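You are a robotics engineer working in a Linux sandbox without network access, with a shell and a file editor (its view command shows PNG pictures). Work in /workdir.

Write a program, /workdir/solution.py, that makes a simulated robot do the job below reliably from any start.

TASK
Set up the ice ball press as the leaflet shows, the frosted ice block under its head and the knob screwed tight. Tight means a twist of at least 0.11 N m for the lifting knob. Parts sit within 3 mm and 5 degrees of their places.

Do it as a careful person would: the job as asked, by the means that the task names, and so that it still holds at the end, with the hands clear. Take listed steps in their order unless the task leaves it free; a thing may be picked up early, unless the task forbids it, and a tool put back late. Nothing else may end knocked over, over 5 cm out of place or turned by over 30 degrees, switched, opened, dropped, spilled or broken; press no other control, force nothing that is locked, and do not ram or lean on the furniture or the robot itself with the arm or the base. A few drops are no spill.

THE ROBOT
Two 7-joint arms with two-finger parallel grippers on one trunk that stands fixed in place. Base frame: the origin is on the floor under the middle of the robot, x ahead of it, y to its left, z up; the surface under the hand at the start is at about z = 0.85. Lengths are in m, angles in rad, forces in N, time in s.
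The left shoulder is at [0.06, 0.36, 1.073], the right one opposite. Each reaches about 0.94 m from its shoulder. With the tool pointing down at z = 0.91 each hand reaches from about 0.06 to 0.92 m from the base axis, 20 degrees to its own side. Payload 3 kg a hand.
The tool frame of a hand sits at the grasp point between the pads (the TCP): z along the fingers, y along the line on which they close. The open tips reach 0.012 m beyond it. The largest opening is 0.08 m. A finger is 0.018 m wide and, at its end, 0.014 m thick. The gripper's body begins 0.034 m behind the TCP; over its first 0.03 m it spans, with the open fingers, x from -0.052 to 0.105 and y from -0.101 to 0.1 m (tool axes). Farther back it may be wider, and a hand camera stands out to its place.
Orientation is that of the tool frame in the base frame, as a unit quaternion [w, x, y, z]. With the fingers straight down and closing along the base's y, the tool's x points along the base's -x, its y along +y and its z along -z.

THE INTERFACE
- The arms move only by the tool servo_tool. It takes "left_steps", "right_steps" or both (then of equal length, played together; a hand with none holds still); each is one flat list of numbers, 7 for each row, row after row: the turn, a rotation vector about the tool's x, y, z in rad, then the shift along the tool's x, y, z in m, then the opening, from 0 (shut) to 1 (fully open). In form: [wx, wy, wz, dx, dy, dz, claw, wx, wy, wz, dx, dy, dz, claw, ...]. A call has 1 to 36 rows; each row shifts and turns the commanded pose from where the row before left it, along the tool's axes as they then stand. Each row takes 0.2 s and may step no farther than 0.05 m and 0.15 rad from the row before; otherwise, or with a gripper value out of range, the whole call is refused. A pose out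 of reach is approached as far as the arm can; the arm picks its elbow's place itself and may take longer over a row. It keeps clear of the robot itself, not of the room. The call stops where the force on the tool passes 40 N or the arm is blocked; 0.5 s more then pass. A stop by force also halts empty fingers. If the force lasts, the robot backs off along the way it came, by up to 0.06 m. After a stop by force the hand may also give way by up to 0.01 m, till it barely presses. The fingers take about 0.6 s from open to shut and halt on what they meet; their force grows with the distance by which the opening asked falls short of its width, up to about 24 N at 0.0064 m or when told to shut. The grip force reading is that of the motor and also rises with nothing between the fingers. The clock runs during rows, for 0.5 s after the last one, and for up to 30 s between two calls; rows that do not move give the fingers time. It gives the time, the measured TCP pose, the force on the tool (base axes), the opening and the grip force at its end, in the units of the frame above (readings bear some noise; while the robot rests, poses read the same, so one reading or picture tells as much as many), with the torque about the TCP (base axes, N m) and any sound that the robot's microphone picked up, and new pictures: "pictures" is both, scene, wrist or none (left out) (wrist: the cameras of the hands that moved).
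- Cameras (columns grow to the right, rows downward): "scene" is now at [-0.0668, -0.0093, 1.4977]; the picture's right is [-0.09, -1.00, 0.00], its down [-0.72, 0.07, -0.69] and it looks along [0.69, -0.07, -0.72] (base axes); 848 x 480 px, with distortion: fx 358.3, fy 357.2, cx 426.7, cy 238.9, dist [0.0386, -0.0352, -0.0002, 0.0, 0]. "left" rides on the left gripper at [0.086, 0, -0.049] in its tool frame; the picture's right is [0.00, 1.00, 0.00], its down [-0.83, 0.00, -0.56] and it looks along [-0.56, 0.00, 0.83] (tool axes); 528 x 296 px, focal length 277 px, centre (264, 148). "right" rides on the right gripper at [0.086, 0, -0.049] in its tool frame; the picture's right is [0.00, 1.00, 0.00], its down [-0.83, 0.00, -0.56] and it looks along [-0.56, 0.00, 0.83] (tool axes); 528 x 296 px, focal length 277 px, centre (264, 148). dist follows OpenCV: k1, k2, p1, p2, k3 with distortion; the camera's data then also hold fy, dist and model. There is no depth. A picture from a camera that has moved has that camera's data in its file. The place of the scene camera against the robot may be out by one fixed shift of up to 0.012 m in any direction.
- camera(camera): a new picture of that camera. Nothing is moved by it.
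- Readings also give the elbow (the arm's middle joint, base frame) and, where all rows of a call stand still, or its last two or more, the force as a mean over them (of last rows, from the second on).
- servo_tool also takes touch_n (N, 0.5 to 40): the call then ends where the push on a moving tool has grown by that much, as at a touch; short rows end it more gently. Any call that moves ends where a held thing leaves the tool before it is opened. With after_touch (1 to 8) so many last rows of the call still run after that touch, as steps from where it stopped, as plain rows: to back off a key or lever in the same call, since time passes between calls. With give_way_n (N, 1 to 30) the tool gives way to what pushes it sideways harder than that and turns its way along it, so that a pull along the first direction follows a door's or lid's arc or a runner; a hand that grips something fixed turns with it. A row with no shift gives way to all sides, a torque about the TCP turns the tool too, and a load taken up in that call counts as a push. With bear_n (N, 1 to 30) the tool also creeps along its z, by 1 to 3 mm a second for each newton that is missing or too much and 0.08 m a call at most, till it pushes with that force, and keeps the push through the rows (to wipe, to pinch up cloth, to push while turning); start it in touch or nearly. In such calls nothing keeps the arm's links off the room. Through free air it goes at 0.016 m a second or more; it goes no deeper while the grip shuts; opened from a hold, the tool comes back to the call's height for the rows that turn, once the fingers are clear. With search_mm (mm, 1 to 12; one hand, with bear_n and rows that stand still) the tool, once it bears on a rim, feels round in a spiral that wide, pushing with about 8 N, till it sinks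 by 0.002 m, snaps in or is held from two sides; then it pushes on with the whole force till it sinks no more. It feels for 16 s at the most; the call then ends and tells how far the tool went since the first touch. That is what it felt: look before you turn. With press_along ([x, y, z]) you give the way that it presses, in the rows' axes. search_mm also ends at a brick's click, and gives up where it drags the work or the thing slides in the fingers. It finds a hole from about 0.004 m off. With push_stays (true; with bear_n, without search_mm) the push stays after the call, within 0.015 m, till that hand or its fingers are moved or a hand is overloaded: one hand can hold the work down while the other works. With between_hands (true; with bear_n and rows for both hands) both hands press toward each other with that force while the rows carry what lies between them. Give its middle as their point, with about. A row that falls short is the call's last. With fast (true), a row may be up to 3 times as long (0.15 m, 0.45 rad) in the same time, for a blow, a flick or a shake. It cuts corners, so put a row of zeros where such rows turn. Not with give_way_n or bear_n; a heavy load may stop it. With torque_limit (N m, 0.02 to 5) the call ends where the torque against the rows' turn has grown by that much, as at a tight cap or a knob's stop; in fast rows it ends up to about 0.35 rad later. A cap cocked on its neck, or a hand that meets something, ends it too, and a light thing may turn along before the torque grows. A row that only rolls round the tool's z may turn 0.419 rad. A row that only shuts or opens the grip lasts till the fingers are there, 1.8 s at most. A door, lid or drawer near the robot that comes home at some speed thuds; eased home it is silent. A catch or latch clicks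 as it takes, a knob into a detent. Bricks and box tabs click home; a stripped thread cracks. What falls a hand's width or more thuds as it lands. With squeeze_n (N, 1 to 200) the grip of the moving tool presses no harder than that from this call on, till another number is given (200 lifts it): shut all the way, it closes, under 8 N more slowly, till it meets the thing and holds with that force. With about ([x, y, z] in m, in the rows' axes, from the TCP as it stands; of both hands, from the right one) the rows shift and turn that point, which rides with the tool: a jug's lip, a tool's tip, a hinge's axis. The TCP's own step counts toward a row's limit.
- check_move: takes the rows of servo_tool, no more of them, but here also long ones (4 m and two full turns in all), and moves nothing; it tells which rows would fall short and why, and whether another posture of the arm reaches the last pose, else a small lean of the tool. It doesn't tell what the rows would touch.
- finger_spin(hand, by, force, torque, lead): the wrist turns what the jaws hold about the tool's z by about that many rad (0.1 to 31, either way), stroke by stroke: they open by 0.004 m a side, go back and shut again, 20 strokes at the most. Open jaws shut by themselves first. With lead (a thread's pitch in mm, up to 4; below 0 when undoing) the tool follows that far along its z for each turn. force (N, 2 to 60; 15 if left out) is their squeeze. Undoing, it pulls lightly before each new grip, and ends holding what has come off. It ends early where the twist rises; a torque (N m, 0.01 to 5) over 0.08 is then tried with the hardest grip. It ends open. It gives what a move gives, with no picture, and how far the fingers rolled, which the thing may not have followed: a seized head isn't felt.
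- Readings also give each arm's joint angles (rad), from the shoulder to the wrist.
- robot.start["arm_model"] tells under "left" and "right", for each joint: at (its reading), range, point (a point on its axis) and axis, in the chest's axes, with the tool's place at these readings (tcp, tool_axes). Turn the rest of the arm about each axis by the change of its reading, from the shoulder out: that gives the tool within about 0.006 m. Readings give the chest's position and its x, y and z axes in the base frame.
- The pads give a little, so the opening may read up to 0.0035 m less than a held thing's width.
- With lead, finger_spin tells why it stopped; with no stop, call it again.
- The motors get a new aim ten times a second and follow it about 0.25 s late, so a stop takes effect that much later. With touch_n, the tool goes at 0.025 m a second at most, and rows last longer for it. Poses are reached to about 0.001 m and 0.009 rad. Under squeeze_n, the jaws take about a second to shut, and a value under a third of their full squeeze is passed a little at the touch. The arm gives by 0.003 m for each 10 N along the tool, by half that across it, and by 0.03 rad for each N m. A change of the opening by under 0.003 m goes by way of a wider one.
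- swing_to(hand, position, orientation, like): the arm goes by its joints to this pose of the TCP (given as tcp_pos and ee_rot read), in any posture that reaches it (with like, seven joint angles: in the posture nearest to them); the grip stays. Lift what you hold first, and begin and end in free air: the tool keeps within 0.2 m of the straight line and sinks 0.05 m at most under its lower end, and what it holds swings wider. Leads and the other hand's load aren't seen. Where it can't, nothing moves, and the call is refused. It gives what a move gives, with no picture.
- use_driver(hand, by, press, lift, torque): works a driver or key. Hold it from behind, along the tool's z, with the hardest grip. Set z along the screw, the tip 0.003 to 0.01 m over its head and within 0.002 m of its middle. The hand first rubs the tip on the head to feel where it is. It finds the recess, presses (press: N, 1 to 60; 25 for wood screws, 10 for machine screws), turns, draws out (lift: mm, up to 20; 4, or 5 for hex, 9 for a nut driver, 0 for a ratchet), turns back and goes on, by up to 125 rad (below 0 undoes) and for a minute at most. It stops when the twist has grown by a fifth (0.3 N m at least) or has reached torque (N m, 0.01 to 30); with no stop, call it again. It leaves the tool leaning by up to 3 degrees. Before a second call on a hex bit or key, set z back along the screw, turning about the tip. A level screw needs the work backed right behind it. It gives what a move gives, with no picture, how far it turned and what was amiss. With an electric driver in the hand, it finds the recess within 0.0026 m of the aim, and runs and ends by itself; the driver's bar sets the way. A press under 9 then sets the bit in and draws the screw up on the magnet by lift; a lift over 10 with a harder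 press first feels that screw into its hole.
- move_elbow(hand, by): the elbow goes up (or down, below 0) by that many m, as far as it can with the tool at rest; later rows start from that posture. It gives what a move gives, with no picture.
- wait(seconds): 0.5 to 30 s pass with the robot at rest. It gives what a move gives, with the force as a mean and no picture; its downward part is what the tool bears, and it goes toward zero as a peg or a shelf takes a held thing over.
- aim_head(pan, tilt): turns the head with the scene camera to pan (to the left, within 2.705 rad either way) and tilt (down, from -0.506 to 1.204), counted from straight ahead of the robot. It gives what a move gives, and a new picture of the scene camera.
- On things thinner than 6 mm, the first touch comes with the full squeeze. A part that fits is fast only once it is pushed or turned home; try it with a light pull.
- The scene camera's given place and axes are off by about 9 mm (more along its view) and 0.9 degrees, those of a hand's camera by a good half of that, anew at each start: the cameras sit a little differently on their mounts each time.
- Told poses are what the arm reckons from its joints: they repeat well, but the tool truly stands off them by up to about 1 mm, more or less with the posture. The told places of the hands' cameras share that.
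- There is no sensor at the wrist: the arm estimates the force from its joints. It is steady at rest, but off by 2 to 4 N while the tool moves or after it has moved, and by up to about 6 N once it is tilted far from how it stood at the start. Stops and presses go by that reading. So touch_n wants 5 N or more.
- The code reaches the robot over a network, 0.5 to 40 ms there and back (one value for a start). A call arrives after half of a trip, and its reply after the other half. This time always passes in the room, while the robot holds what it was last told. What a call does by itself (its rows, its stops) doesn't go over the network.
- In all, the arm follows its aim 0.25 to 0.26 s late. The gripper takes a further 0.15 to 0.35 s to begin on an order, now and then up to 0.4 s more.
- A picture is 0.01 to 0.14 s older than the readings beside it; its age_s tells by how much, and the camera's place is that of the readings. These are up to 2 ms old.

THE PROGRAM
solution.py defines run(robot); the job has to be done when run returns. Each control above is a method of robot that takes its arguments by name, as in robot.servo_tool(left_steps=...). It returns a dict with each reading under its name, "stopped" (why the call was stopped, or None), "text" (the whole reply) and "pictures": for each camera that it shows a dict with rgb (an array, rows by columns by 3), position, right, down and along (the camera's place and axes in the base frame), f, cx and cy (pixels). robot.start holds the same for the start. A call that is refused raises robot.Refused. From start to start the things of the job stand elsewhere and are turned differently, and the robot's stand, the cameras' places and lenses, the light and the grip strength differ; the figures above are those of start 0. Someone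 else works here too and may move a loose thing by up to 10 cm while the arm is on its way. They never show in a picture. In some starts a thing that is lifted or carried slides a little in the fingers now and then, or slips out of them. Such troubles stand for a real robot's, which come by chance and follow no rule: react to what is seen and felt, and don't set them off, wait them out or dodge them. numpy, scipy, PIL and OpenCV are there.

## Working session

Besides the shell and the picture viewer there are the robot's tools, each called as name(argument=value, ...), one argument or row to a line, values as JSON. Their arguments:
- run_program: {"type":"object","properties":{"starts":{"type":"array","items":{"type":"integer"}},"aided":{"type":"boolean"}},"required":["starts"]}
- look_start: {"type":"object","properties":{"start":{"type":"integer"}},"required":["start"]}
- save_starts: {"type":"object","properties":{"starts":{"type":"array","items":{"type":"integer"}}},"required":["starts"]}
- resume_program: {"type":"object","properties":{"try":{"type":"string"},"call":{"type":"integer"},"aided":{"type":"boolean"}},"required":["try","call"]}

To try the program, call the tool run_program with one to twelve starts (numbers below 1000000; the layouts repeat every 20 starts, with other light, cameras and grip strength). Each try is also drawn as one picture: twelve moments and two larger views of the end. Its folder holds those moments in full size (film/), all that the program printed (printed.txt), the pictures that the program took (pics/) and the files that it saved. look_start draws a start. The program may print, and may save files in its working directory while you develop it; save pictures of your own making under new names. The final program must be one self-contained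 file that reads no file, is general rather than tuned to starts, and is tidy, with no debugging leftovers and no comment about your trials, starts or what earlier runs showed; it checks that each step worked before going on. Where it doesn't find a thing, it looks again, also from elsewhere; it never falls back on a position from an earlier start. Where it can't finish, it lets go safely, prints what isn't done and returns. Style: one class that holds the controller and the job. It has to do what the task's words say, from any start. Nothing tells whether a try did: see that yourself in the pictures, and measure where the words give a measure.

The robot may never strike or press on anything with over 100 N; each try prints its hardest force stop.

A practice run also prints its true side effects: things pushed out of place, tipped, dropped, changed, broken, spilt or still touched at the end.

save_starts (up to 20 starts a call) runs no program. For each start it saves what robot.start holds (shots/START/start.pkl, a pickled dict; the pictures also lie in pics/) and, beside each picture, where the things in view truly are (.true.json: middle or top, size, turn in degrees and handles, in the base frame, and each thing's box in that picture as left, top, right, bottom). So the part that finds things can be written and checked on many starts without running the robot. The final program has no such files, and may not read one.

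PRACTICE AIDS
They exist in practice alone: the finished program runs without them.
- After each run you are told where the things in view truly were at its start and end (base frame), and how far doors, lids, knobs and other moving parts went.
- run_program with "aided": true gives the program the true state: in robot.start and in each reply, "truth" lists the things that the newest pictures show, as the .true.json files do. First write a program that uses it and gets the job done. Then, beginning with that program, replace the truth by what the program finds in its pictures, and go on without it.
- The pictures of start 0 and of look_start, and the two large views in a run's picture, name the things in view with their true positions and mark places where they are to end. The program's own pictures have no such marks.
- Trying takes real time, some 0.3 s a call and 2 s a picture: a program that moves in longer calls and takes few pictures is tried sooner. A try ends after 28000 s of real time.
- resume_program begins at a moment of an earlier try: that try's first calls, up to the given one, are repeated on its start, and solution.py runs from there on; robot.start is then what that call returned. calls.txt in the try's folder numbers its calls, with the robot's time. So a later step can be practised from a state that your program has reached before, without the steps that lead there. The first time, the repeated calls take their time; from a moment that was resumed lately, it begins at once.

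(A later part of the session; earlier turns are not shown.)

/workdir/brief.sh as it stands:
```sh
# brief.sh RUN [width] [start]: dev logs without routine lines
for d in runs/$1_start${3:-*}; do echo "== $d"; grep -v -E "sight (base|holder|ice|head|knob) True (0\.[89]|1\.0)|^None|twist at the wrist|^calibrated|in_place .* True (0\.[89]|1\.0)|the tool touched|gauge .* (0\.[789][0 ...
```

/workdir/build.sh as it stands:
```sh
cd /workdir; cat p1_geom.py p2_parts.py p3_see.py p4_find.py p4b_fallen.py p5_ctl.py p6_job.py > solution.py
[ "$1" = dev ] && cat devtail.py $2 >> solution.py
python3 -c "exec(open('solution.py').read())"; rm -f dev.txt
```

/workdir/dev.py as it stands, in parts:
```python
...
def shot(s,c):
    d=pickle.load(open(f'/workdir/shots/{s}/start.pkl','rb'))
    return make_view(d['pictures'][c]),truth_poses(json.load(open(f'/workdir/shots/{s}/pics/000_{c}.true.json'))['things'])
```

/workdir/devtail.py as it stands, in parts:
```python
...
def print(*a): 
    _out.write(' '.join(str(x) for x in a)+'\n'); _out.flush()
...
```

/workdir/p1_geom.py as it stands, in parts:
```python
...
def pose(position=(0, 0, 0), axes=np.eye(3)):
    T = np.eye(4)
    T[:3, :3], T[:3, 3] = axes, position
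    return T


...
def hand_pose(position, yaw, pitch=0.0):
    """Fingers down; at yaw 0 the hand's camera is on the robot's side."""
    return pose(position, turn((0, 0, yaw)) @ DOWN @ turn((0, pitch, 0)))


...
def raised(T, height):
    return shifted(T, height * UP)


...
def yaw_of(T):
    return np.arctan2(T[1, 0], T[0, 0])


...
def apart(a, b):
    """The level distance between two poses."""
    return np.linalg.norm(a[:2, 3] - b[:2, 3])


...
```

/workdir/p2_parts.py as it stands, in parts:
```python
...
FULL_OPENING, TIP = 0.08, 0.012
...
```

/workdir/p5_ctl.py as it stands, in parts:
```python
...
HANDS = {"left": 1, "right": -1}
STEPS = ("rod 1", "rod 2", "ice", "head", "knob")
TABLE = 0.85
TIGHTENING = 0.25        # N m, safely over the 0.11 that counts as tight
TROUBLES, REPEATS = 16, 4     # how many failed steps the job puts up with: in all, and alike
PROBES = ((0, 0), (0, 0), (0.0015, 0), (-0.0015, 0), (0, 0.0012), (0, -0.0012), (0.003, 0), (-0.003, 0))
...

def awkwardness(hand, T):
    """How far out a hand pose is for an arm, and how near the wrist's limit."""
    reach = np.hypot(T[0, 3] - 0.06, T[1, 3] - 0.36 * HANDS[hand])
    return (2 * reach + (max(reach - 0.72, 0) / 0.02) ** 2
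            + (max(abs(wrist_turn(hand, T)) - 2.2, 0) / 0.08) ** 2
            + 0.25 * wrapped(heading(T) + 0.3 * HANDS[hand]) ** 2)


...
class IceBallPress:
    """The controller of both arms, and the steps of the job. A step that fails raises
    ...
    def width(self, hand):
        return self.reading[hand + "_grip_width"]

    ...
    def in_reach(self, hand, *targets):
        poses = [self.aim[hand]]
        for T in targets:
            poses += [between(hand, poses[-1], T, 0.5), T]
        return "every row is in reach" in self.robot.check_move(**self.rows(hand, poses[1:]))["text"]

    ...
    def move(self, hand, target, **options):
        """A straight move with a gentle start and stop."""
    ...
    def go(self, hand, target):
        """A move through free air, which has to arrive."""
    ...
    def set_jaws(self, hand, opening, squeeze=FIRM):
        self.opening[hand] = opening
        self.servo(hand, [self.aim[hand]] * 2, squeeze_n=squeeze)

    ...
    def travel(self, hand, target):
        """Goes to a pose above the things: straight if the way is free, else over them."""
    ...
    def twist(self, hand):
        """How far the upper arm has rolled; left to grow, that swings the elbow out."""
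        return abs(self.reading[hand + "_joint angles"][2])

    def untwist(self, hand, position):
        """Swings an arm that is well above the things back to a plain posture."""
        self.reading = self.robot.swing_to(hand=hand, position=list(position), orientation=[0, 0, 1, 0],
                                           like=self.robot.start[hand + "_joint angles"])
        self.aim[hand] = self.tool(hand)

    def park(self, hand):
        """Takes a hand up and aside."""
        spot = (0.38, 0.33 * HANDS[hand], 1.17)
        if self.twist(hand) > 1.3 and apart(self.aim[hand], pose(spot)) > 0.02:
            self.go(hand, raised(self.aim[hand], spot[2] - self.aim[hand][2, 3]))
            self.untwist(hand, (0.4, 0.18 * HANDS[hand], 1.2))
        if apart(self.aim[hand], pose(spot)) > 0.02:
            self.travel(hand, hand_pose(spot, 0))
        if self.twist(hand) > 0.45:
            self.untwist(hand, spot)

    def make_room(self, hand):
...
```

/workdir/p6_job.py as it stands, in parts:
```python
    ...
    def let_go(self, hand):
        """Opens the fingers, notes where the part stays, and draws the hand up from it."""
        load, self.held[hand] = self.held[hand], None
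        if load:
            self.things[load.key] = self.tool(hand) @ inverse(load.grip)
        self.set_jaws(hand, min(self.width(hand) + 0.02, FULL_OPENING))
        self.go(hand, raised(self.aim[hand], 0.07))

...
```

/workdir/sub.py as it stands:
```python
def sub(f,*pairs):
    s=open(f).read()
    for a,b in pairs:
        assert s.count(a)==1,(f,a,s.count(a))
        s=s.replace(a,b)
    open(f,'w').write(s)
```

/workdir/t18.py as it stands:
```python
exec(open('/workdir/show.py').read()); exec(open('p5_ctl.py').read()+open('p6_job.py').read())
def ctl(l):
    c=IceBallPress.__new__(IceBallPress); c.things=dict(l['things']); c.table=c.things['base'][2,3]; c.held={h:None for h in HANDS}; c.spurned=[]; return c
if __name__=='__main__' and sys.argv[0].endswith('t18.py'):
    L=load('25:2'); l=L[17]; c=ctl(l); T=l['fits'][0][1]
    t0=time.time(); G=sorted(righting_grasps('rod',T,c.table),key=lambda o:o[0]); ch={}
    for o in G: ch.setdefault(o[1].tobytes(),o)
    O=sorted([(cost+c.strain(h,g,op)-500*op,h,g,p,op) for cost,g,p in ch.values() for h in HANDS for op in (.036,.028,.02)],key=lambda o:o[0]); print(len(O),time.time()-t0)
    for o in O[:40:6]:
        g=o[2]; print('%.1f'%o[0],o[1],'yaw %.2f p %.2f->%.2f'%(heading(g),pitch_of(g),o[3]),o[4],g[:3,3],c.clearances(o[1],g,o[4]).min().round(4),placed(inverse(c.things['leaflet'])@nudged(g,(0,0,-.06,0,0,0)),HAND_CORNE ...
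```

```bash
cd /workdir && cat p2_parts.py; cat > t20.py <<'E'
exec(open('/workdir/t18.py').read())
for s in range(20):
    v,th=shot(s,'scene'); d={n:T for n,T in th if n!='rod'}
    print(s,' '.join('%s(%.2f,%.2f)'%(n[:4],T[0,3],T[1,3]) for n,T in d.items()), 'leafyaw %.2f'%yaw_of(d['leaflet']) if 'leaflet' in d else '')
E
python3 t20.py
```

```text
DARK, WARM, COOL, ANY = range(4)
FAINT = 0.015            # the weakest step in brightness that counts as an edge
GOOD = 0.62              # the share of a thing's edges that a picture has to bear out

# The parts, each with its origin in the middle of its foot (m).
BLOCK_TOP, SEAT, HOLE_FOOT, HOLE_SPAN = 0.056, 0.053, 0.032, 0.036
ROD_LENGTH, ROD_RADIUS = 0.11, 0.005
HOLDER_TOP, HOLDER_FOOT, HOLDER_SPAN = 0.03, 0.008, 0.03
ICE_HEIGHT, ICE_RADIUS = 0.044, 0.024
HEAD_HEIGHT, HEAD_WIDTH, HEAD_RECESS, STUD_TOP = 0.042, 0.058, 0.003, 0.053
KNOB_HEIGHT, KNOB_WIDTH, THREAD_PITCH = 0.03, 0.0345, 1.25


def prism(length, width, radius, low, high, bevel=0.0005):
    inner = (length - 2 * bevel, width - 2 * bevel, radius - bevel)
    return solid(plate(*inner, low), plate(length, width, radius, low + bevel),
                 plate(length, width, radius, high - bevel), plate(*inner, high))


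def cylinder(radius, low, high, bevel, corners=32):
    inner = radius - bevel
    return solid(*(ring(r, z, 0, corners) for r, z in (
        (inner, low), (radius, low + bevel), (radius, high - bevel), (inner, high))))


# The leaflet leans back from the middle of its lower edge; its view from above is a landmark.
SHEET = pose((0, 0, 0.0057), turn((np.pi / 2 - 0.545, 0, 0)))
PANEL = SHEET @ pose((0.1268, 0.0626, 0))

SHAPES = {
    "leaflet": shape(
        [solid(placed(SHEET, box((-0.212, 0.212), (-0.004, 0.305), (-0.006, -0.0006)).points))], [],
        [(placed(PANEL, plate(0.134, 0.1034, 0.005, 0)), DARK),
         (placed(PANEL, plate(0.0872, 0.0514, 0.004, 0)), WARM),
         (placed(PANEL, ring(0.0156, 0)), DARK)]),
    "base": shape(
        [prism(0.1492, 0.1153, 0.0055, 0, 0.0115), prism(0.098, 0.065, 0.005, 0.005, BLOCK_TOP)],
        [(0, DARK)],
        [(plate(0.098, 0.065, 0.005, BLOCK_TOP), ANY), (ring(0.0253, BLOCK_TOP), ANY),
         (ring(0.0053, BLOCK_TOP, HOLE_SPAN), DARK), (ring(0.0053, BLOCK_TOP, -HOLE_SPAN), DARK)]),
    "holder": shape([prism(0.1096, 0.0434, 0.002, 0, HOLDER_TOP)], [(0, WARM)]),
    "rod": shape([solid(*(ring(r, z, 0, 24) for r, z in (
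        (0.0038, 0), (ROD_RADIUS, 0.0025), (ROD_RADIUS, ROD_LENGTH - 0.0025), (0.0038, ROD_LENGTH))))],
        [(0, ANY)]),
    "ice": shape([cylinder(ICE_RADIUS, 0, ICE_HEIGHT, 0.0015)], [(0, COOL)],
                 [(ring(ICE_RADIUS, ICE_HEIGHT - 0.0015), ANY)]),
    "head": shape(
        [prism(0.098, HEAD_WIDTH, 0.005, 0, HEAD_HEIGHT, 0.0008),
         cylinder(0.004, HEAD_HEIGHT, STUD_TOP, 0.0008, 16)],
        [(0, WARM)],
        [(ring(0.0057, HEAD_HEIGHT, x), DARK) for x in (HOLE_SPAN, -HOLE_SPAN)]),
    "knob": shape([cylinder(0.0175, 0.015, KNOB_HEIGHT, 0.001, 12),
                   cylinder(0.0105, 0, 0.016, 0.0004)], [(0, DARK), (1, DARK)]),
}
SYMMETRY = {"leaflet": 2 * np.pi, "base": np.pi, "holder": np.pi, "head": np.pi,
            "knob": np.pi / 6, "ice": 0.0, "rod": 0.0}

MIDDLES = {"rod": ROD_LENGTH / 2 * UP, "ice": ICE_HEIGHT / 2 * UP, "head": HEAD_HEIGHT / 2 * UP,
           "knob": 0.02 * UP}

# The lean from which a part that is let go surely falls back onto its foot (rad).
RIGHTS_ITSELF = {"rod": 0.0, "ice": 0.3, "head": 0.2, "knob": 0.14}

# How far above its foot each part is gripped, how wide it is there, how far the jaws open
# and how hard they press while it is carried (N): light parts are not pinched needlessly.
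FIRM = 200
GRIPS = {"rod": Record(height=0.094, width=0.0097, opening=0.04, squeeze=6),
         "ice": Record(height=0.0455, width=0.0475, opening=0.074, squeeze=10),
         "head": Record(height=0.034, width=HEAD_WIDTH, opening=0.08, squeeze=FIRM),
         "knob": Record(height=0.0255, width=KNOB_WIDTH, opening=0.06, squeeze=6)}

# ---------------------------------------------------------------- the hand, in the tool's axes

FULL_OPENING, TIP = 0.08, 0.012
CAMERA_AXES = np.array([[0, -0.8269, -0.5624], [1, 0, 0], [0, -0.5624, 0.8269]])
CAMERA = pose((0.086, 0, -0.049), CAMERA_AXES / np.linalg.norm(CAMERA_AXES, axis=0))
HAND_BOXES = [((-0.024, 0.024), (-0.101, 0.101), (-0.05, -0.034)),
              ((-0.032, 0.032), (-0.104, 0.104), (-0.13, -0.05)),
              ((-0.052, -0.03), (-0.011, 0.011), (-0.08, -0.045)),
              ((0.066, 0.105), (-0.02, 0.02), (-0.12, -0.037)),
              ((-0.06, 0.06), (-0.06, 0.06), (-0.3, -0.1))]


def finger_boxes(opening):
    boxes = []
    for near, far, zs in ((0.0, 0.015, (-0.008, TIP)), (0.003, 0.027, (-0.034, -0.008))):
        for side in (1, -1):
            ys = sorted(side * (opening / 2 + y) for y in (near, far))
            boxes.append(((-0.0105, 0.0105), ys, zs))
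    return boxes


HAND_CORNERS = np.vstack([box(*sides).points for sides in HAND_BOXES])
FINGER_CORNERS = box((-0.009, 0.009), (-0.02, 0.02), (0, TIP)).points


def surface_points(form, spacing):
    """A cloud of points over the bodies of a shape."""
    cloud = []
    for body in form.solids:
        for a, b, c in body.points[ConvexHull(body.points).simplices]:
            n = int(max(map(np.linalg.norm, (a - b, b - c, c - a))) / spacing) + 1
            i, j = np.tril_indices(n + 1)
            cloud.append(a + np.outer(i / n, b - a) + np.outer(j / n, c - b))
    cloud = np.vstack(cloud)
    return cloud[np.unique((cloud / spacing).round(), axis=0, return_index=True)[1]]


CLOUDS = {name: surface_points(form, 0.01 if name == "leaflet" else 0.004)
          for name, form in SHAPES.items()}


def gap(boxes, T, cloud):
    """The distance from boxes at pose T to a cloud of points, below zero if they overlap."""
    boxes = np.array(boxes)
    local = placed(inverse(T), cloud)[:, None]
    outside = np.maximum(boxes[..., 0] - local, local - boxes[..., 1])
    return (np.linalg.norm(np.maximum(outside, 0), axis=2) + np.minimum(outside.max(2), 0)).min()
0 base(0.57,-0.06) ice(0.45,0.08) head(0.63,-0.23) knob(0.49,-0.20) hold(0.59,0.14) leaf(0.70,-0.07) leafyaw -1.50
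1 base(0.60,0.11) ice(0.62,-0.05) head(0.62,-0.18) knob(0.50,-0.03) hold(0.56,0.24) 
2 base(0.57,0.09) ice(0.42,0.14) head(0.57,-0.08) knob(0.46,-0.12) hold(0.57,0.24) leaf(0.70,-0.01) leafyaw -1.57
3 base(0.51,0.07) ice(0.49,-0.12) head(0.34,0.02) knob(0.55,0.24) leaf(0.63,0.04) hold(0.45,0.27) leafyaw -1.50
4 base(0.55,-0.07) ice(0.54,0.05) head(0.42,-0.09) knob(0.46,0.07) hold(0.56,0.15) leaf(0.70,-0.07) leafyaw -1.57
5 base(0.46,0.01) ice(0.61,-0.08) head(0.56,-0.20) knob(0.45,-0.20) hold(0.51,0.18) leaf(0.68,0.00) leafyaw -1.45
6 base(0.52,-0.08) ice(0.46,0.12) head(0.54,-0.27) knob(0.57,0.06) hold(0.63,0.16) leaf(0.67,-0.11) leafyaw -1.48
7 base(0.51,0.08) ice(0.40,0.22) head(0.51,-0.16) knob(0.58,-0.06) hold(0.51,0.24) leaf(0.65,0.03) leafyaw -1.57
8 base(0.57,0.00) ice(0.49,0.14) head(0.41,0.01) knob(0.51,-0.11) hold(0.50,0.22) leaf(0.70,0.06) leafyaw -1.57
9 base(0.52,0.06) ice(0.40,0.05) head(0.51,-0.12) knob(0.40,-0.07) leaf(0.62,0.03) hold(0.47,0.23) leafyaw -1.59
10 base(0.65,0.07) ice(0.59,-0.13) head(0.71,-0.09) knob(0.58,-0.05) hold(0.61,0.29) leaf(0.79,0.05) leafyaw -1.50
11 base(0.49,-0.03) ice(0.41,0.13) head(0.55,-0.24) knob(0.42,-0.21) leaf(0.63,-0.11) hold(0.56,0.16) leafyaw -1.52
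12 base(0.58,0.03) ice(0.42,0.18) head(0.61,-0.18) knob(0.48,-0.22) hold(0.59,0.19) leaf(0.70,-0.02) leafyaw -1.57
13 base(0.46,0.02) ice(0.42,0.24) head(0.56,-0.12) knob(0.45,-0.12) leaf(0.63,0.07) hold(0.51,0.15) leafyaw -1.54
14 base(0.46,-0.07) ice(0.52,0.10) head(0.42,-0.20) knob(0.59,-0.04) hold(0.51,0.19) leaf(0.65,-0.02) leafyaw -1.57
15 base(0.53,-0.05) ice(0.40,-0.04) head(0.35,0.08) knob(0.41,-0.20) hold(0.51,0.17) leaf(0.63,0.03) leafyaw -1.61
16 base(0.64,-0.00) ice(0.54,0.13) head(0.54,-0.17) knob(0.50,-0.08) hold(0.68,0.12) leaf(0.75,-0.07) leafyaw -1.57
17 base(0.50,0.07) ice(0.41,0.21) head(0.54,-0.09) knob(0.39,-0.07) hold(0.53,0.29) leaf(0.63,0.11) leafyaw -1.59
18 base(0.47,-0.07) ice(0.48,0.05) head(0.52,-0.23) knob(0.61,-0.07) hold(0.61,0.10) leaf(0.70,-0.06) leafyaw -1.57
19 base(0.45,0.15) ice(0.62,0.10) head(0.39,-0.07) knob(0.54,-0.10) leaf(0.70,0.08) hold(0.50,0.29) leafyaw -1.55
```

```bash
cd /workdir && tail -22 runs/032_start34/calls.txt | cut -c1-220
```

```text
35 50.5 s camera
36 52.0 s servo_tool
37 52.1 s check_move
38 55.0 s servo_tool
39 56.0 s wait
40 56.1 s camera
41 59.1 s servo_tool
42 60.0 s servo_tool
43 64.6 s servo_tool
44 65.3 s servo_tool
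45 66.3 s servo_tool
46 67.2 s servo_tool
47 68.0 s servo_tool
48 68.9 s servo_tool
49 69.6 s servo_tool
50 70.4 s servo_tool
51 71.3 s servo_tool
52 72.0 s servo_tool
53 72.8 s servo_tool
54 73.7 s servo_tool
55 74.5 s servo_tool
56 75.2 s servo_tool
```

View /workdir/runs/032_start34/film.png

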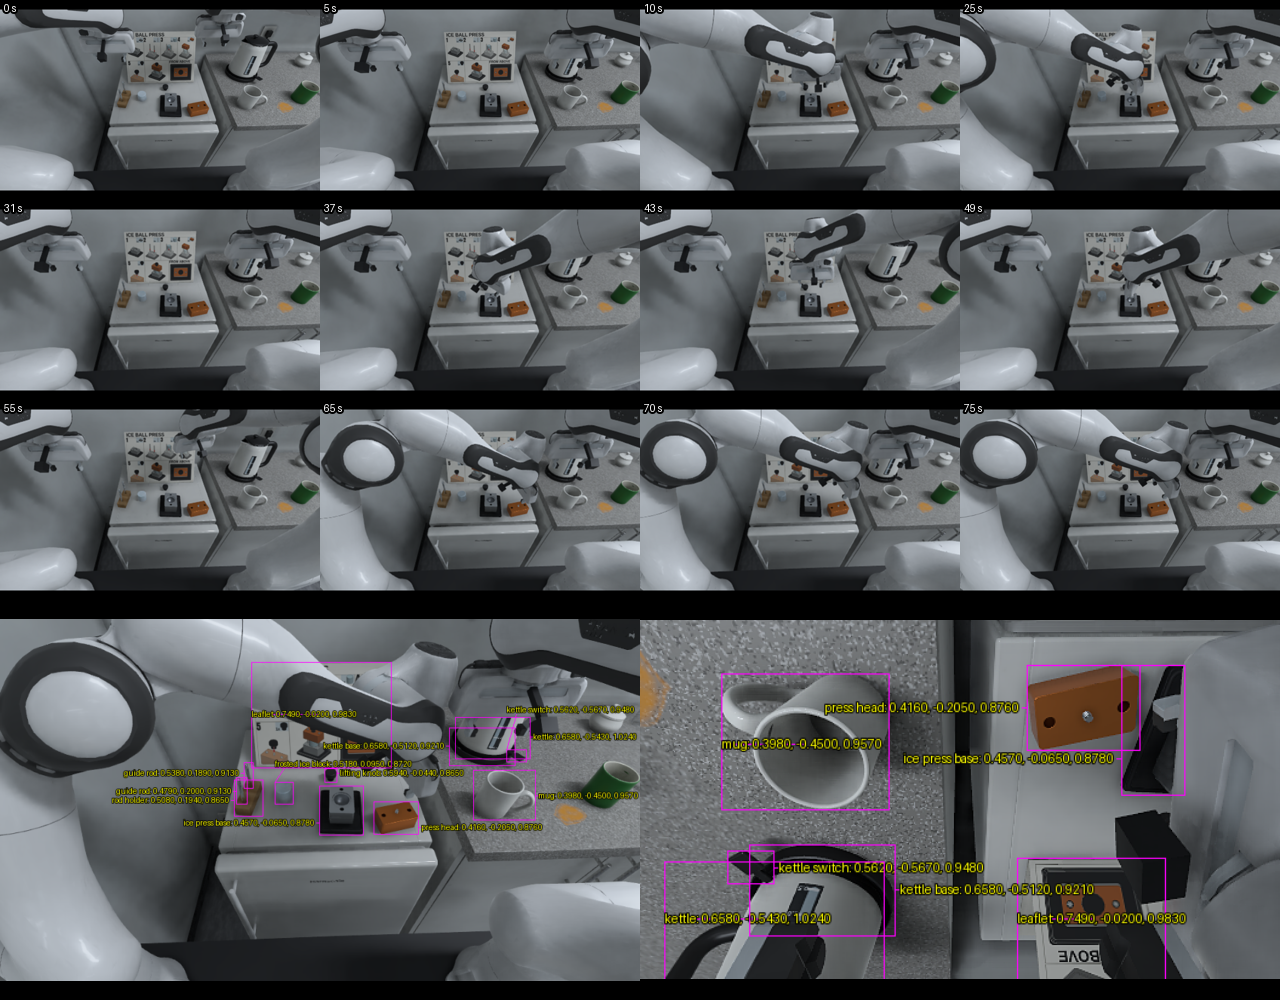

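```bash
cd /workdir && cat > hook_map.py <<'E'

def run(robot):
    c=IceBallPress(robot)
    for h in HANDS: c.park(h)
    for spot in ((0.38,0.33,1.17),(0.28,0.35,1.2),(0.22,0.36,1.2)):
        c.go('left',hand_pose(spot,0))
        print('park',spot,c.reading['left_joint angles'],c.reading['left_elbow'])
        c.go('right',hand_pose((0.5,-0.1,1.15),0))
        for x in (0.38,0.45,0.55):
          for z in (0.95,1.1):
            row=[]
            for yaw in (-1.2,0,1.57,2.6):
                best=None
                for y in np.arange(0.05,0.33,0.04):
                    if not c.in_reach('right',hand_pose((x,y,z),yaw)): break
                    best=round(y,2)
                row.append(best)
            print(x,z,row)
    import PIL.Image
    for pan in (2.6,-2.6):
        PIL.Image.fromarray(robot.aim_head(pan=pan,tilt=0.3)['pictures']['scene']['rgb']).save('back%d.png'%(pan>0))
E
sh build.sh dev hook_map.py
```

```text
(no output)
```

run_program(
  starts=[39],
)

```text
start 39: the program ran to its end; ended at 37 s after 505 calls; force stops 0; side effects: none; picture: runs/033_start39/film.png
truly, at the start (base frame, m): ice press base middle [0.45, 0.155, 0.878], turned 13.0 degrees; guide rod middle [0.469, 0.276, 0.913], turned -70.0 degrees; guide rod middle [0.525, 0.297, 0.913], turned -70.0 degrees; frosted ice block middle [0.625, 0.099, 0.872], turned -79.0 degrees; press head middle [0.393, -0.074, 0.876], turned 169.0 degrees; lifting knob middle [0.544, -0.101, 0.865], turned -143.0 degrees; leaflet middle [0.793, 0.086, 0.983], turned -89.0 degrees; rod holder middle [0.497, 0.286, 0.865], turned -70.0 degrees; mug middle [0.448, -0.35, 0.957], turned -120.0 degrees; kettle lid middle [0.709, -0.415, 1.125], turned to -0.0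 degrees (shut 0.0, open 82.0)
truly, at the end (base frame, m): ice press base middle [0.45, 0.155, 0.878], turned 13.0 degrees; guide rod middle [0.469, 0.276, 0.913], turned -70.0 degrees; guide rod middle [0.525, 0.297, 0.913], turned -70.0 degrees; frosted ice block middle [0.625, 0.099, 0.872], turned -79.0 degrees; lifting knob middle [0.544, -0.101, 0.865], turned -143.0 degrees; mug middle [0.448, -0.35, 0.957], turned -120.0 degrees; leaflet middle [0.793, 0.086, 0.983], turned -89.0 degrees; kettle middle [0.708, -0.443, 1.024], turned -90.0 degrees; rod holder middle [0.497, 0.286, 0.865], turned -70.0 degrees; kettle base middle [0.708, -0.412, 0.921], turned -90.0 degrees
truly, parts that move: kettle lid turns from 0 (shut) to 82 (open) degrees: -0 at the start, -0 to -0 on the way, -0 at the end; kettle switch turns from 0 (shut) to 14 (open) degrees: 0 at the start, 0 to 0 on the way, 0 at the end
```

```bash
cd /workdir && cat runs/033_start39/dev.txt | sed 's/np.float64//g' | grep -v "^  \[" | cut -c1-200; grep "^  \[" runs/033_start39/dev.txt | head -4 | cut -c1-400; python3 -c "
from PIL import Image
a=Image.open('runs/033_start39/back0.png');b=Image.open('runs/033_start39/back1.png')
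c=Image.new('RGB',(1696,480));c.paste(b,(0,0));c.paste(a,(848,0));c.resize((1130,320)).save('v/a.png')"
```

```text
park (0.38, 0.33, 1.17) [0.023, -0.763, 0.052, 2.498, 0.038, 1.407, 0.054] [-0.099, 0.359, 1.3582]
0.38 0.95 [(0.17), (0.17), (0.17), (0.17)]
0.38 1.1 [(0.17), (0.17), (0.17), (0.17)]
0.45 0.95 [(0.25), (0.25), (0.25), (0.25)]
0.45 1.1 [(0.17), (0.25), (0.25), (0.25)]
0.55 0.95 [(0.21), (0.25), (0.25), (0.25)]
0.55 1.1 [(0.21), (0.21), (0.21), (0.21)]
park (0.28, 0.35, 1.2) [0.017, -1.098, 0.014, 2.58, 0.014, 1.656, 0.024] [-0.1841, 0.363, 1.29]
0.38 0.95 [(0.25), (0.29), (0.29), (0.29)]
0.38 1.1 [(0.21), (0.25), (0.25), (0.25)]
0.45 0.95 [(0.29), (0.33), (0.33), (0.33)]
0.45 1.1 [(0.21), (0.29), (0.29), (0.29)]
0.55 0.95 [(0.25), (0.25), (0.25), (0.25)]
0.55 1.1 [(0.21), (0.21), (0.21), (0.21)]
park (0.22, 0.36, 1.2) [0.012, -1.302, -0.005, 2.637, -0.003, 1.805, 0.01] [-0.223, 0.364, 1.236]
0.38 0.95 [(0.29), (0.33), (0.33), (0.33)]
0.38 1.1 [(0.21), (0.29), (0.29), (0.29)]
0.45 0.95 [(0.33), (0.33), (0.33), (0.33)]
0.45 1.1 [(0.29), (0.29), (0.29), (0.29)]
0.55 0.95 [(0.25), (0.25), (0.25), (0.25)]
0.55 1.1 [(0.21), (0.21), (0.21), (0.21)]
```

View /workdir/v/a.png

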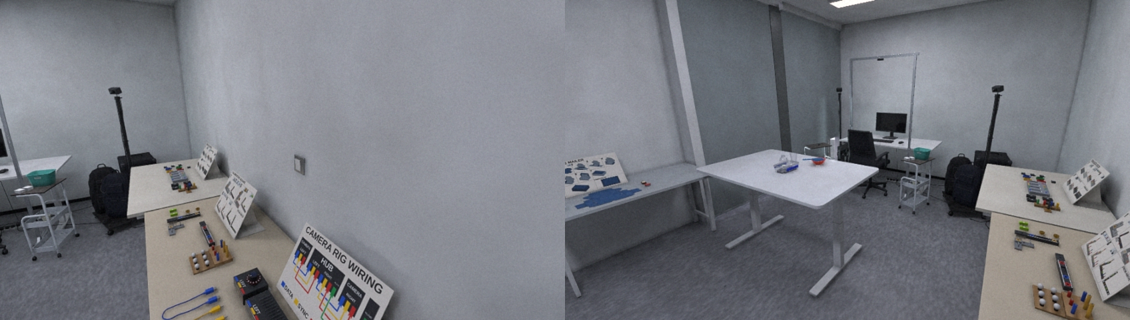

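```bash
cd /workdir && python3 - <<'E'
from sub import sub
sub('p5_ctl.py',
('''def awkwardness(hand, T):
    """How far out a hand pose is for an arm, and how near the wrist's limit."""
    reach = np.hypot(T[0, 3] - 0.06, T[1, 3] - 0.36 * HANDS[hand])
    return (2 * reach + (max(reach - 0.72, 0) / 0.02) ** 2
''','''def awkwardness(hand, T):
    """How far out a hand pose is for an arm, how near the resting other hand, and how near the wrist's limit."""
    reach = np.hypot(T[0, 3] - 0.06, T[1, 3] - 0.36 * HANDS[hand])
    to_other = apart(T, pose(REST * (1, -HANDS[hand], 1)))
    return (2 * reach + (max(reach - 0.72, 0) / 0.02) ** 2 + (max(0.25 - to_other, 0) / 0.02) ** 2
'''),
('TABLE = 0.85\n','TABLE = 0.85\nREST = np.array([0.28, 0.35, 1.2])      # where the left hand waits; the right one opposite\n'),
('''        spot = (0.38, 0.33 * HANDS[hand], 1.17)
        if self.twist(hand) > 1.3 and apart(self.aim[hand], pose(spot)) > 0.02:
            self.go(hand, raised(self.aim[hand], spot[2] - self.aim[hand][2, 3]))
            self.untwist(hand, (0.4, 0.18 * HANDS[hand], 1.2))
        if apart(self.aim[hand], pose(spot)) > 0.02:
            self.travel(hand, hand_pose(spot, 0))
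        if self.twist(hand) > 0.45:
            self.untwist(hand, spot)
''','''        mirror = np.array([1, HANDS[hand], 1])
        rest, halfway = hand_pose(REST * mirror, 0), (0.38, 0.33, 1.17) * mirror
        if apart(self.aim[hand], rest) < 0.02:
            return
        if self.twist(hand) > 1.3:
            self.go(hand, raised(self.aim[hand], halfway[2] - self.aim[hand][2, 3]))
            self.untwist(hand, (0.4, 0.18, 1.2) * mirror)
        self.travel(hand, hand_pose(halfway, 0))
        if self.twist(hand) > 0.45:
            self.untwist(hand, halfway)
        self.go(hand, rest)
'''))
sub('p6_job.py',
('''        self.set_jaws(hand, min(self.width(hand) + 0.02, FULL_OPENING))
        self.go(hand, raised(self.aim[hand], 0.07))''','''        self.set_jaws(hand, min(self.width(hand) + 0.02, FULL_OPENING))
        self.move(hand, raised(self.aim[hand], 0.07))'''))
E
sh build.sh dev
```

```text
(no output)
```

run_program(
  starts=[34,35,36,37,39],
  aided=true,
)

```text
start 34: the program ran to its end; ended at 597 s after 298 calls; force stops 0; side effects: none; picture: runs/034_start34/film.png
truly, at the start (base frame, m): ice press base middle [0.457, -0.065, 0.878], turned 176.0 degrees; guide rod middle [0.479, 0.2, 0.913], turned -100.0 degrees; guide rod middle [0.538, 0.189, 0.913], turned -100.0 degrees; frosted ice block middle [0.518, 0.095, 0.872], turned -104.0 degrees; press head middle [0.416, -0.205, 0.876], turned 103.0 degrees; lifting knob middle [0.594, -0.044, 0.865], turned 96.0 degrees; kettle lid middle [0.659, -0.515, 1.125], turned to -0.0 degrees (shut 0.0, open 82.0); rod holder middle [0.508, 0.194, 0.865], turned -100.0 degrees; kettle middle [0.658, -0.543, 1.024], turned -90.0 degrees; mug middle [0.398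, -0.45, 0.957], turned -120.0 degrees; kettle base middle [0.658, -0.512, 0.921], turned -90.0 degrees; kettle switch middle [0.562, -0.567, 0.948], turned to 0.0 degrees (shut 0.0, open 14.0); leaflet middle [0.749, -0.02, 0.983], turned -90.0 degrees
truly, at the end (base frame, m): ice press base middle [0.457, -0.064, 0.878], turned 176.0 degrees; guide rod middle [0.42, -0.062, 0.937], turned -172.0 degrees; guide rod middle [0.492, -0.067, 0.937], turned -180.0 degrees; frosted ice block middle [0.457, -0.065, 0.925], turned -89.0 degrees; press head middle [0.456, -0.064, 0.97], turned -5.0 degrees; lifting knob middle [0.456, -0.064, 1.001], turned 39.0 degrees; mug middle [0.398, -0.45, 0.957], turned -120.0 degrees; kettle lid middle [0.659, -0.515, 1.125], turned to -0.0 degrees (shut 0.0, open 82.0); rod holder middle [0.508, 0.194, 0.865], turned -100.0 degrees; kettle switch middle [0.562, -0.567, 0.948], turned to 0.0 degrees (shut 0.0, open 14.0)
truly, parts that move: kettle lid turns from 0 (shut) to 82 (open) degrees: -0 at the start, -0 to -0 on the way, -0 at the end; kettle switch turns from 0 (shut) to 14 (open) degrees: 0 at the start, 0 to 0 on the way, 0 at the end

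start 35: the program ran to its end; ended at 523 s after 255 calls; force stops 0; side effects: none; picture: runs/034_start35/film.png
truly, at the start (base frame, m): ice press base middle [0.526, -0.054, 0.878], turned -65.0 degrees; guide rod middle [0.487, 0.16, 0.913], turned -61.0 degrees; guide rod middle [0.539, 0.19, 0.913], turned -61.0 degrees; frosted ice block middle [0.395, -0.037, 0.872], turned 72.0 degrees; press head middle [0.347, 0.078, 0.876], turned -172.0 degrees; lifting knob middle [0.406, -0.201, 0.865], turned 138.0 degrees; mug middle [0.398, -0.4, 0.957], turned -120.0 degrees; kettle lid middle [0.659, -0.465, 1.125], turned to -0.0 degrees (shut 0.0, open 82.0); kettle middle [0.658, -0.493, 1.024], turned -90.0 degrees; rod holder middle [0.513, 0.175, 0.865], turned -61.0 degrees; kettle base middle [0.658, -0.462, 0.921], turned -90.0 degrees; leaflet middle [0.731, 0.023, 0.983], turned -92.0 degrees; kettle switch middle [0.561, -0.517, 0.948], turned to 0.0 degrees (shut 0.0, open 14.0)
truly, at the end (base frame, m): ice press base middle [0.526, -0.054, 0.878], turned -65.0 degrees; guide rod middle [0.542, -0.086, 0.937], turned -9.0 degrees; guide rod middle [0.511, -0.021, 0.937], turned -24.0 degrees; frosted ice block middle [0.527, -0.054, 0.925], turned 172.0 degrees; press head middle [0.526, -0.053, 0.97], turned 115.0 degrees; lifting knob middle [0.526, -0.053, 1.001], turned 100.0 degrees; mug middle [0.398, -0.4, 0.957], turned -120.0 degrees; kettle lid middle [0.659, -0.465, 1.125], turned to -0.0 degrees (shut 0.0, open 82.0); kettle switch middle [0.561, -0.517, 0.948], turned to 0.0 degrees (shut 0.0, open 14.0); rod holder middle [0.513, 0.175, 0.865], turned -61.0 degrees; mug middle [0.438, -0.7, 0.957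], turned -70.0 degrees
truly, parts that move: kettle lid turns from 0 (shut) to 82 (open) degrees: -0 at the start, -0 to -0 on the way, -0 at the end; kettle switch turns from 0 (shut) to 14 (open) degrees: 0 at the start, 0 to 0 on the way, 0 at the end; under counter fridge door turns from 0 (shut) to 112 (open) degrees: 0 at the start, 0 to 0 on the way, 0 at the end

start 36: the program ran to its end; ended at 655 s after 371 calls; force stops 0; side effects: none; picture: runs/034_start36/film.png
truly, at the start (base frame, m): ice press base middle [0.635, -0.003, 0.878], turned -12.0 degrees; guide rod middle [0.645, 0.127, 0.913], turned -98.0 degrees; guide rod middle [0.705, 0.118, 0.913], turned -98.0 degrees; frosted ice block middle [0.54, 0.126, 0.872], turned 72.0 degrees; press head middle [0.542, -0.172, 0.876], turned 40.0 degrees; lifting knob middle [0.503, -0.079, 0.865], turned 23.0 degrees; mug middle [0.498, -0.5, 0.957], turned -120.0 degrees; rod holder middle [0.675, 0.122, 0.865], turned -98.0 degrees; leaflet middle [0.849, -0.07, 0.983], turned -90.0 degrees
truly, at the end (base frame, m): ice press base middle [0.635, -0.003, 0.878], turned -12.0 degrees; guide rod middle [0.599, 0.005, 0.937], turned 179.0 degrees; guide rod middle [0.67, -0.011, 0.937], turned 179.0 degrees; frosted ice block middle [0.635, -0.003, 0.925], turned 75.0 degrees; press head middle [0.635, -0.003, 0.97], turned -14.0 degrees; lifting knob middle [0.635, -0.003, 1.001], turned 90.0 degrees; mug middle [0.498, -0.5, 0.957], turned -120.0 degrees
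truly, parts that move: kettle lid turns from 0 (shut) to 82 (open) degrees: -0 at the start, -0 to -0 on the way, -0 at the end; under counter fridge door turns from 0 (shut) to 112 (open) degrees: 0 at the start, 0 to 0 on the way, 0 at the end

start 37: the program ran to its end; ended at 465 s after 199 calls; force stops 0; side effects: none; picture: runs/034_start37/film.png
truly, at the start (base frame, m): ice press base middle [0.5, 0.074, 0.878], turned -21.0 degrees; guide rod middle [0.504, 0.293, 0.913], turned -90.0 degrees; guide rod middle [0.564, 0.293, 0.913], turned -90.0 degrees; frosted ice block middle [0.415, 0.215, 0.872], turned -171.0 degrees; press head middle [0.535, -0.093, 0.876], turned -124.0 degrees; lifting knob middle [0.387, -0.067, 0.865], turned 3.0 degrees; kettle lid middle [0.659, -0.415, 1.125], turned to -0.0 degrees (shut 0.0, open 82.0); kettle middle [0.658, -0.443, 1.024], turned -90.0 degrees; leaflet middle [0.722, 0.112, 0.983], turned -91.0 degrees; kettle base middle [0.658, -0.412, 0.921], turned -90.0 degrees; rod holder middle [0.534, 0.293, 0.865], turned -90.0 degrees; mug middle [0.398, -0.35, 0.957], turned -120.0 degrees; kettle switch middle [0.561, -0.467, 0.948], turned to 0.0 degrees (shut 0.0, open 14.0)
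truly, at the end (base frame, m): ice press base middle [0.5, 0.074, 0.878], turned -21.0 degrees; guide rod middle [0.534, 0.061, 0.937], turned 170.0 degrees; guide rod middle [0.467, 0.088, 0.937], turned 169.0 degrees; frosted ice block middle [0.5, 0.075, 0.925], turned -177.0 degrees; press head middle [0.5, 0.075, 0.97], turned -23.0 degrees; lifting knob middle [0.5, 0.075, 1.001], turned 20.0 degrees; mug middle [0.398, -0.35, 0.957], turned -120.0 degrees; kettle lid middle [0.659, -0.415, 1.125], turned to -0.0 degrees (shut 0.0, open 82.0); kettle switch middle [0.561, -0.467, 0.948], turned to 0.0 degrees (shut 0.0, open 14.0); mug middle [0.438, -0.65, 0.957], turned -70.0 degrees; rod holder middle [0.534, 0.293, 0.865], turned -90.0 degrees; kettle middle [0.658, -0.443, 1.024], turned -90.0 degrees
truly, parts that move: kettle lid turns from 0 (shut) to 82 (open) degrees: -0 at the start, -0 to -0 on the way, -0 at the end; kettle switch turns from 0 (shut) to 14 (open) degrees: 0 at the start, 0 to 0 on the way, 0 at the end

start 39: the program ran to its end; ended at 524 s after 265 calls; force stops 0; side effects: none; picture: runs/034_start39/film.png
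truly, at the start (base frame, m): ice press base middle [0.45, 0.155, 0.878], turned 13.0 degrees; guide rod middle [0.469, 0.276, 0.913], turned -70.0 degrees; guide rod middle [0.525, 0.297, 0.913], turned -70.0 degrees; frosted ice block middle [0.625, 0.099, 0.872], turned -79.0 degrees; press head middle [0.393, -0.074, 0.876], turned 169.0 degrees; lifting knob middle [0.544, -0.101, 0.865], turned -143.0 degrees; leaflet middle [0.793, 0.086, 0.983], turned -89.0 degrees; rod holder middle [0.497, 0.286, 0.865], turned -70.0 degrees; mug middle [0.448, -0.35, 0.957], turned -120.0 degrees; kettle lid middle [0.709, -0.415, 1.125], turned to -0.0 degrees (shut 0.0, open 82.0)
truly, at the end (base frame, m): ice press base middle [0.45, 0.155, 0.878], turned 13.0 degrees; guide rod middle [0.415, 0.147, 0.937], turned -134.0 degrees; guide rod middle [0.485, 0.164, 0.937], turned -134.0 degrees; frosted ice block middle [0.449, 0.155, 0.925], turned -52.0 degrees; press head middle [0.45, 0.155, 0.97], turned -168.0 degrees; lifting knob middle [0.45, 0.155, 1.001], turned -92.0 degrees; mug middle [0.448, -0.35, 0.957], turned -120.0 degrees; rod holder middle [0.497, 0.286, 0.865], turned -70.0 degrees; mug middle [0.488, -0.65, 0.957], turned -70.0 degrees; kettle switch middle [0.611, -0.467, 0.948], turned to 0.0 degrees (shut 0.0, open 14.0); kettle lid middle [0.709, -0.415, 1.125], turned to -0.0 degrees (shut 0.0, open 82.0)
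truly, parts that move: kettle lid turns from 0 (shut) to 82 (open) degrees: -0 at the start, -0 to -0 on the way, -0 at the end; kettle switch turns from 0 (shut) to 14 (open) degrees: 0 at the start, 0 to 0 on the way, 0 at the end
```

```bash
cd /workdir; sh brief.sh 034 190
```

```text
== runs/034_start34
#11 r sight leaflet True 0.99 err [2.1, 1.5, -0.1] -0.1 tilt 0.0/0
rod 1 height 0.2
rod 2 height 0.0
ice height 0.6
head height -0.1
  [178 servo_tool t=250.7] ['stopped in row 7 (left hand): the held thing left the tool; the commanded pose is now the measured one']
Trouble: the knob slipped out of the fingers
#31 in_place knob False 0.00
#32 r sight leaflet True 1.00 err [1.8, 1.5, -0.1] -0.2 tilt 0.0/0
#36 examine knob guess [593.1, -41.5, 871.9] -> err [-0.1, 0.4, -0.2] -10.7 tilt 1.3/0 truth [([0.593, -0.043, 0.865], 0)]
knob height 7.9
#44 in_place knob False 0.00
Trouble: the knob is not on its stud
The press is set up and the knob is tight.
== runs/034_start35
#11 r sight leaflet True 1.00 err [1.5, 0.6, 0.1] 0.2 tilt 0.0/0
rod 1 height -0.3
rod 2 height 0.1
#19 in_place rod 2 True 0.69
ice height 0.5
#26 l gauge head 0.59 err [0.4, -0.3, -0.2] 0.4 tilt 0.7/1 true in tool [-0.1, -0.0, 7.6] tilt 1
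head height -0.6
  [164 swing_to t=226.2] ['[-0.6 -0.9  0.5  2.5  0.4  1.5 -0.3]->[ 0.  -0.8  0.   2.5  0.   1.4  0.1]']
Trouble: the knob is no longer between the fingers
#31 in_place knob False 0.00
knob height 6.8
  [228 swing_to t=479.4] ['[-0.9 -0.2  1.4  1.8  0.2  1.3 -0.6]->[ 0.5 -0.6  0.   2.3  0.   1.4  0.5]']
The press is set up and the knob is tight.
== runs/034_start36
Trouble: the views of the base do not agree
  [62 swing_to t=91.4] ['[-0.6 -0.9  0.5  2.5  0.4  1.5 -0.3]->[ 0.1 -0.8 -0.   2.5 -0.   1.4  0.1]']
Trouble: the views of the base do not agree
  [83 swing_to t=122.4] ['[-0.6 -0.9  0.5  2.5  0.4  1.5 -0.3]->[ 0.1 -0.8  0.   2.5  0.   1.4  0.1]']
#33 r sight leaflet True 1.00 err [-2.0, 2.6, 0.7] 1.0 tilt 0.0/0
Trouble: the rod 1 is no longer between the fingers
#39 examine rod guess [704.5, 117.7, 913.7] -> err [-0.5, -0.3, 0.7] 0.0 tilt 0.0/0 truth [([0.645, 0.127, 0.913], 0), ([0.705, 0.118, 0.913], 0)]
rod 1 height -0.2
rod 2 height -0.2
ice height 0.4
  [266 servo_tool t=366.6] ['stopped in row 8 (right hand): the held thing left the tool; the commanded pose is now the measured one']
Trouble: the head slipped out of the fingers
#54 in_place head False 0.00
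#55 r sight leaflet True 1.00 err [-2.1, 2.7, 0.7] 0.9 tilt 0.0/0
#59 examine head guess [536.5, -184.8, 872.7] -> err [0.7, -1.4, -1.2] 0.0 tilt 2.4/0 truth [([0.534, -0.183, 0.876], 0)]
head height 0.0
knob height 9.0
The press is set up and the knob is tight.
== runs/034_start37
#11 r sight leaflet True 1.00 err [0.6, 2.8, -0.2] 0.3 tilt 0.0/0
rod 1 height -0.1
rod 2 height -0.1
ice height -0.2
head height 0.7
knob height 11.0
  [182 servo_tool t=272.3] ['the right tool went since the first touch: [-0.0034, 0.0024, -0.0026]']
knob height 8.4
The press is set up and the knob is tight.
== runs/034_start39
#11 r sight leaflet True 1.00 err [1.5, 0.5, 1.1] -0.3 tilt 0.0/0
rod 1 height 0.0
rod 2 height 0.1
ice height -0.0
  [150 servo_tool t=199.1] ['stopped in row 8 (right hand): the held thing left the tool; the commanded pose is now the measured one']
Trouble: the head slipped out of the fingers
#27 in_place head False 0.00
#28 r sight leaflet True 1.00 err [1.7, 0.4, 1.1] -0.4 tilt 0.0/0
#32 examine head guess [392.8, -58.1, 873.1] -> err [0.3, 0.9, 0.3] -0.5 tilt 5.0/4 truth [([0.39, -0.061, 0.876], 4)]
head height 0.5
knob height 7.8
The press is set up and the knob is tight.
```

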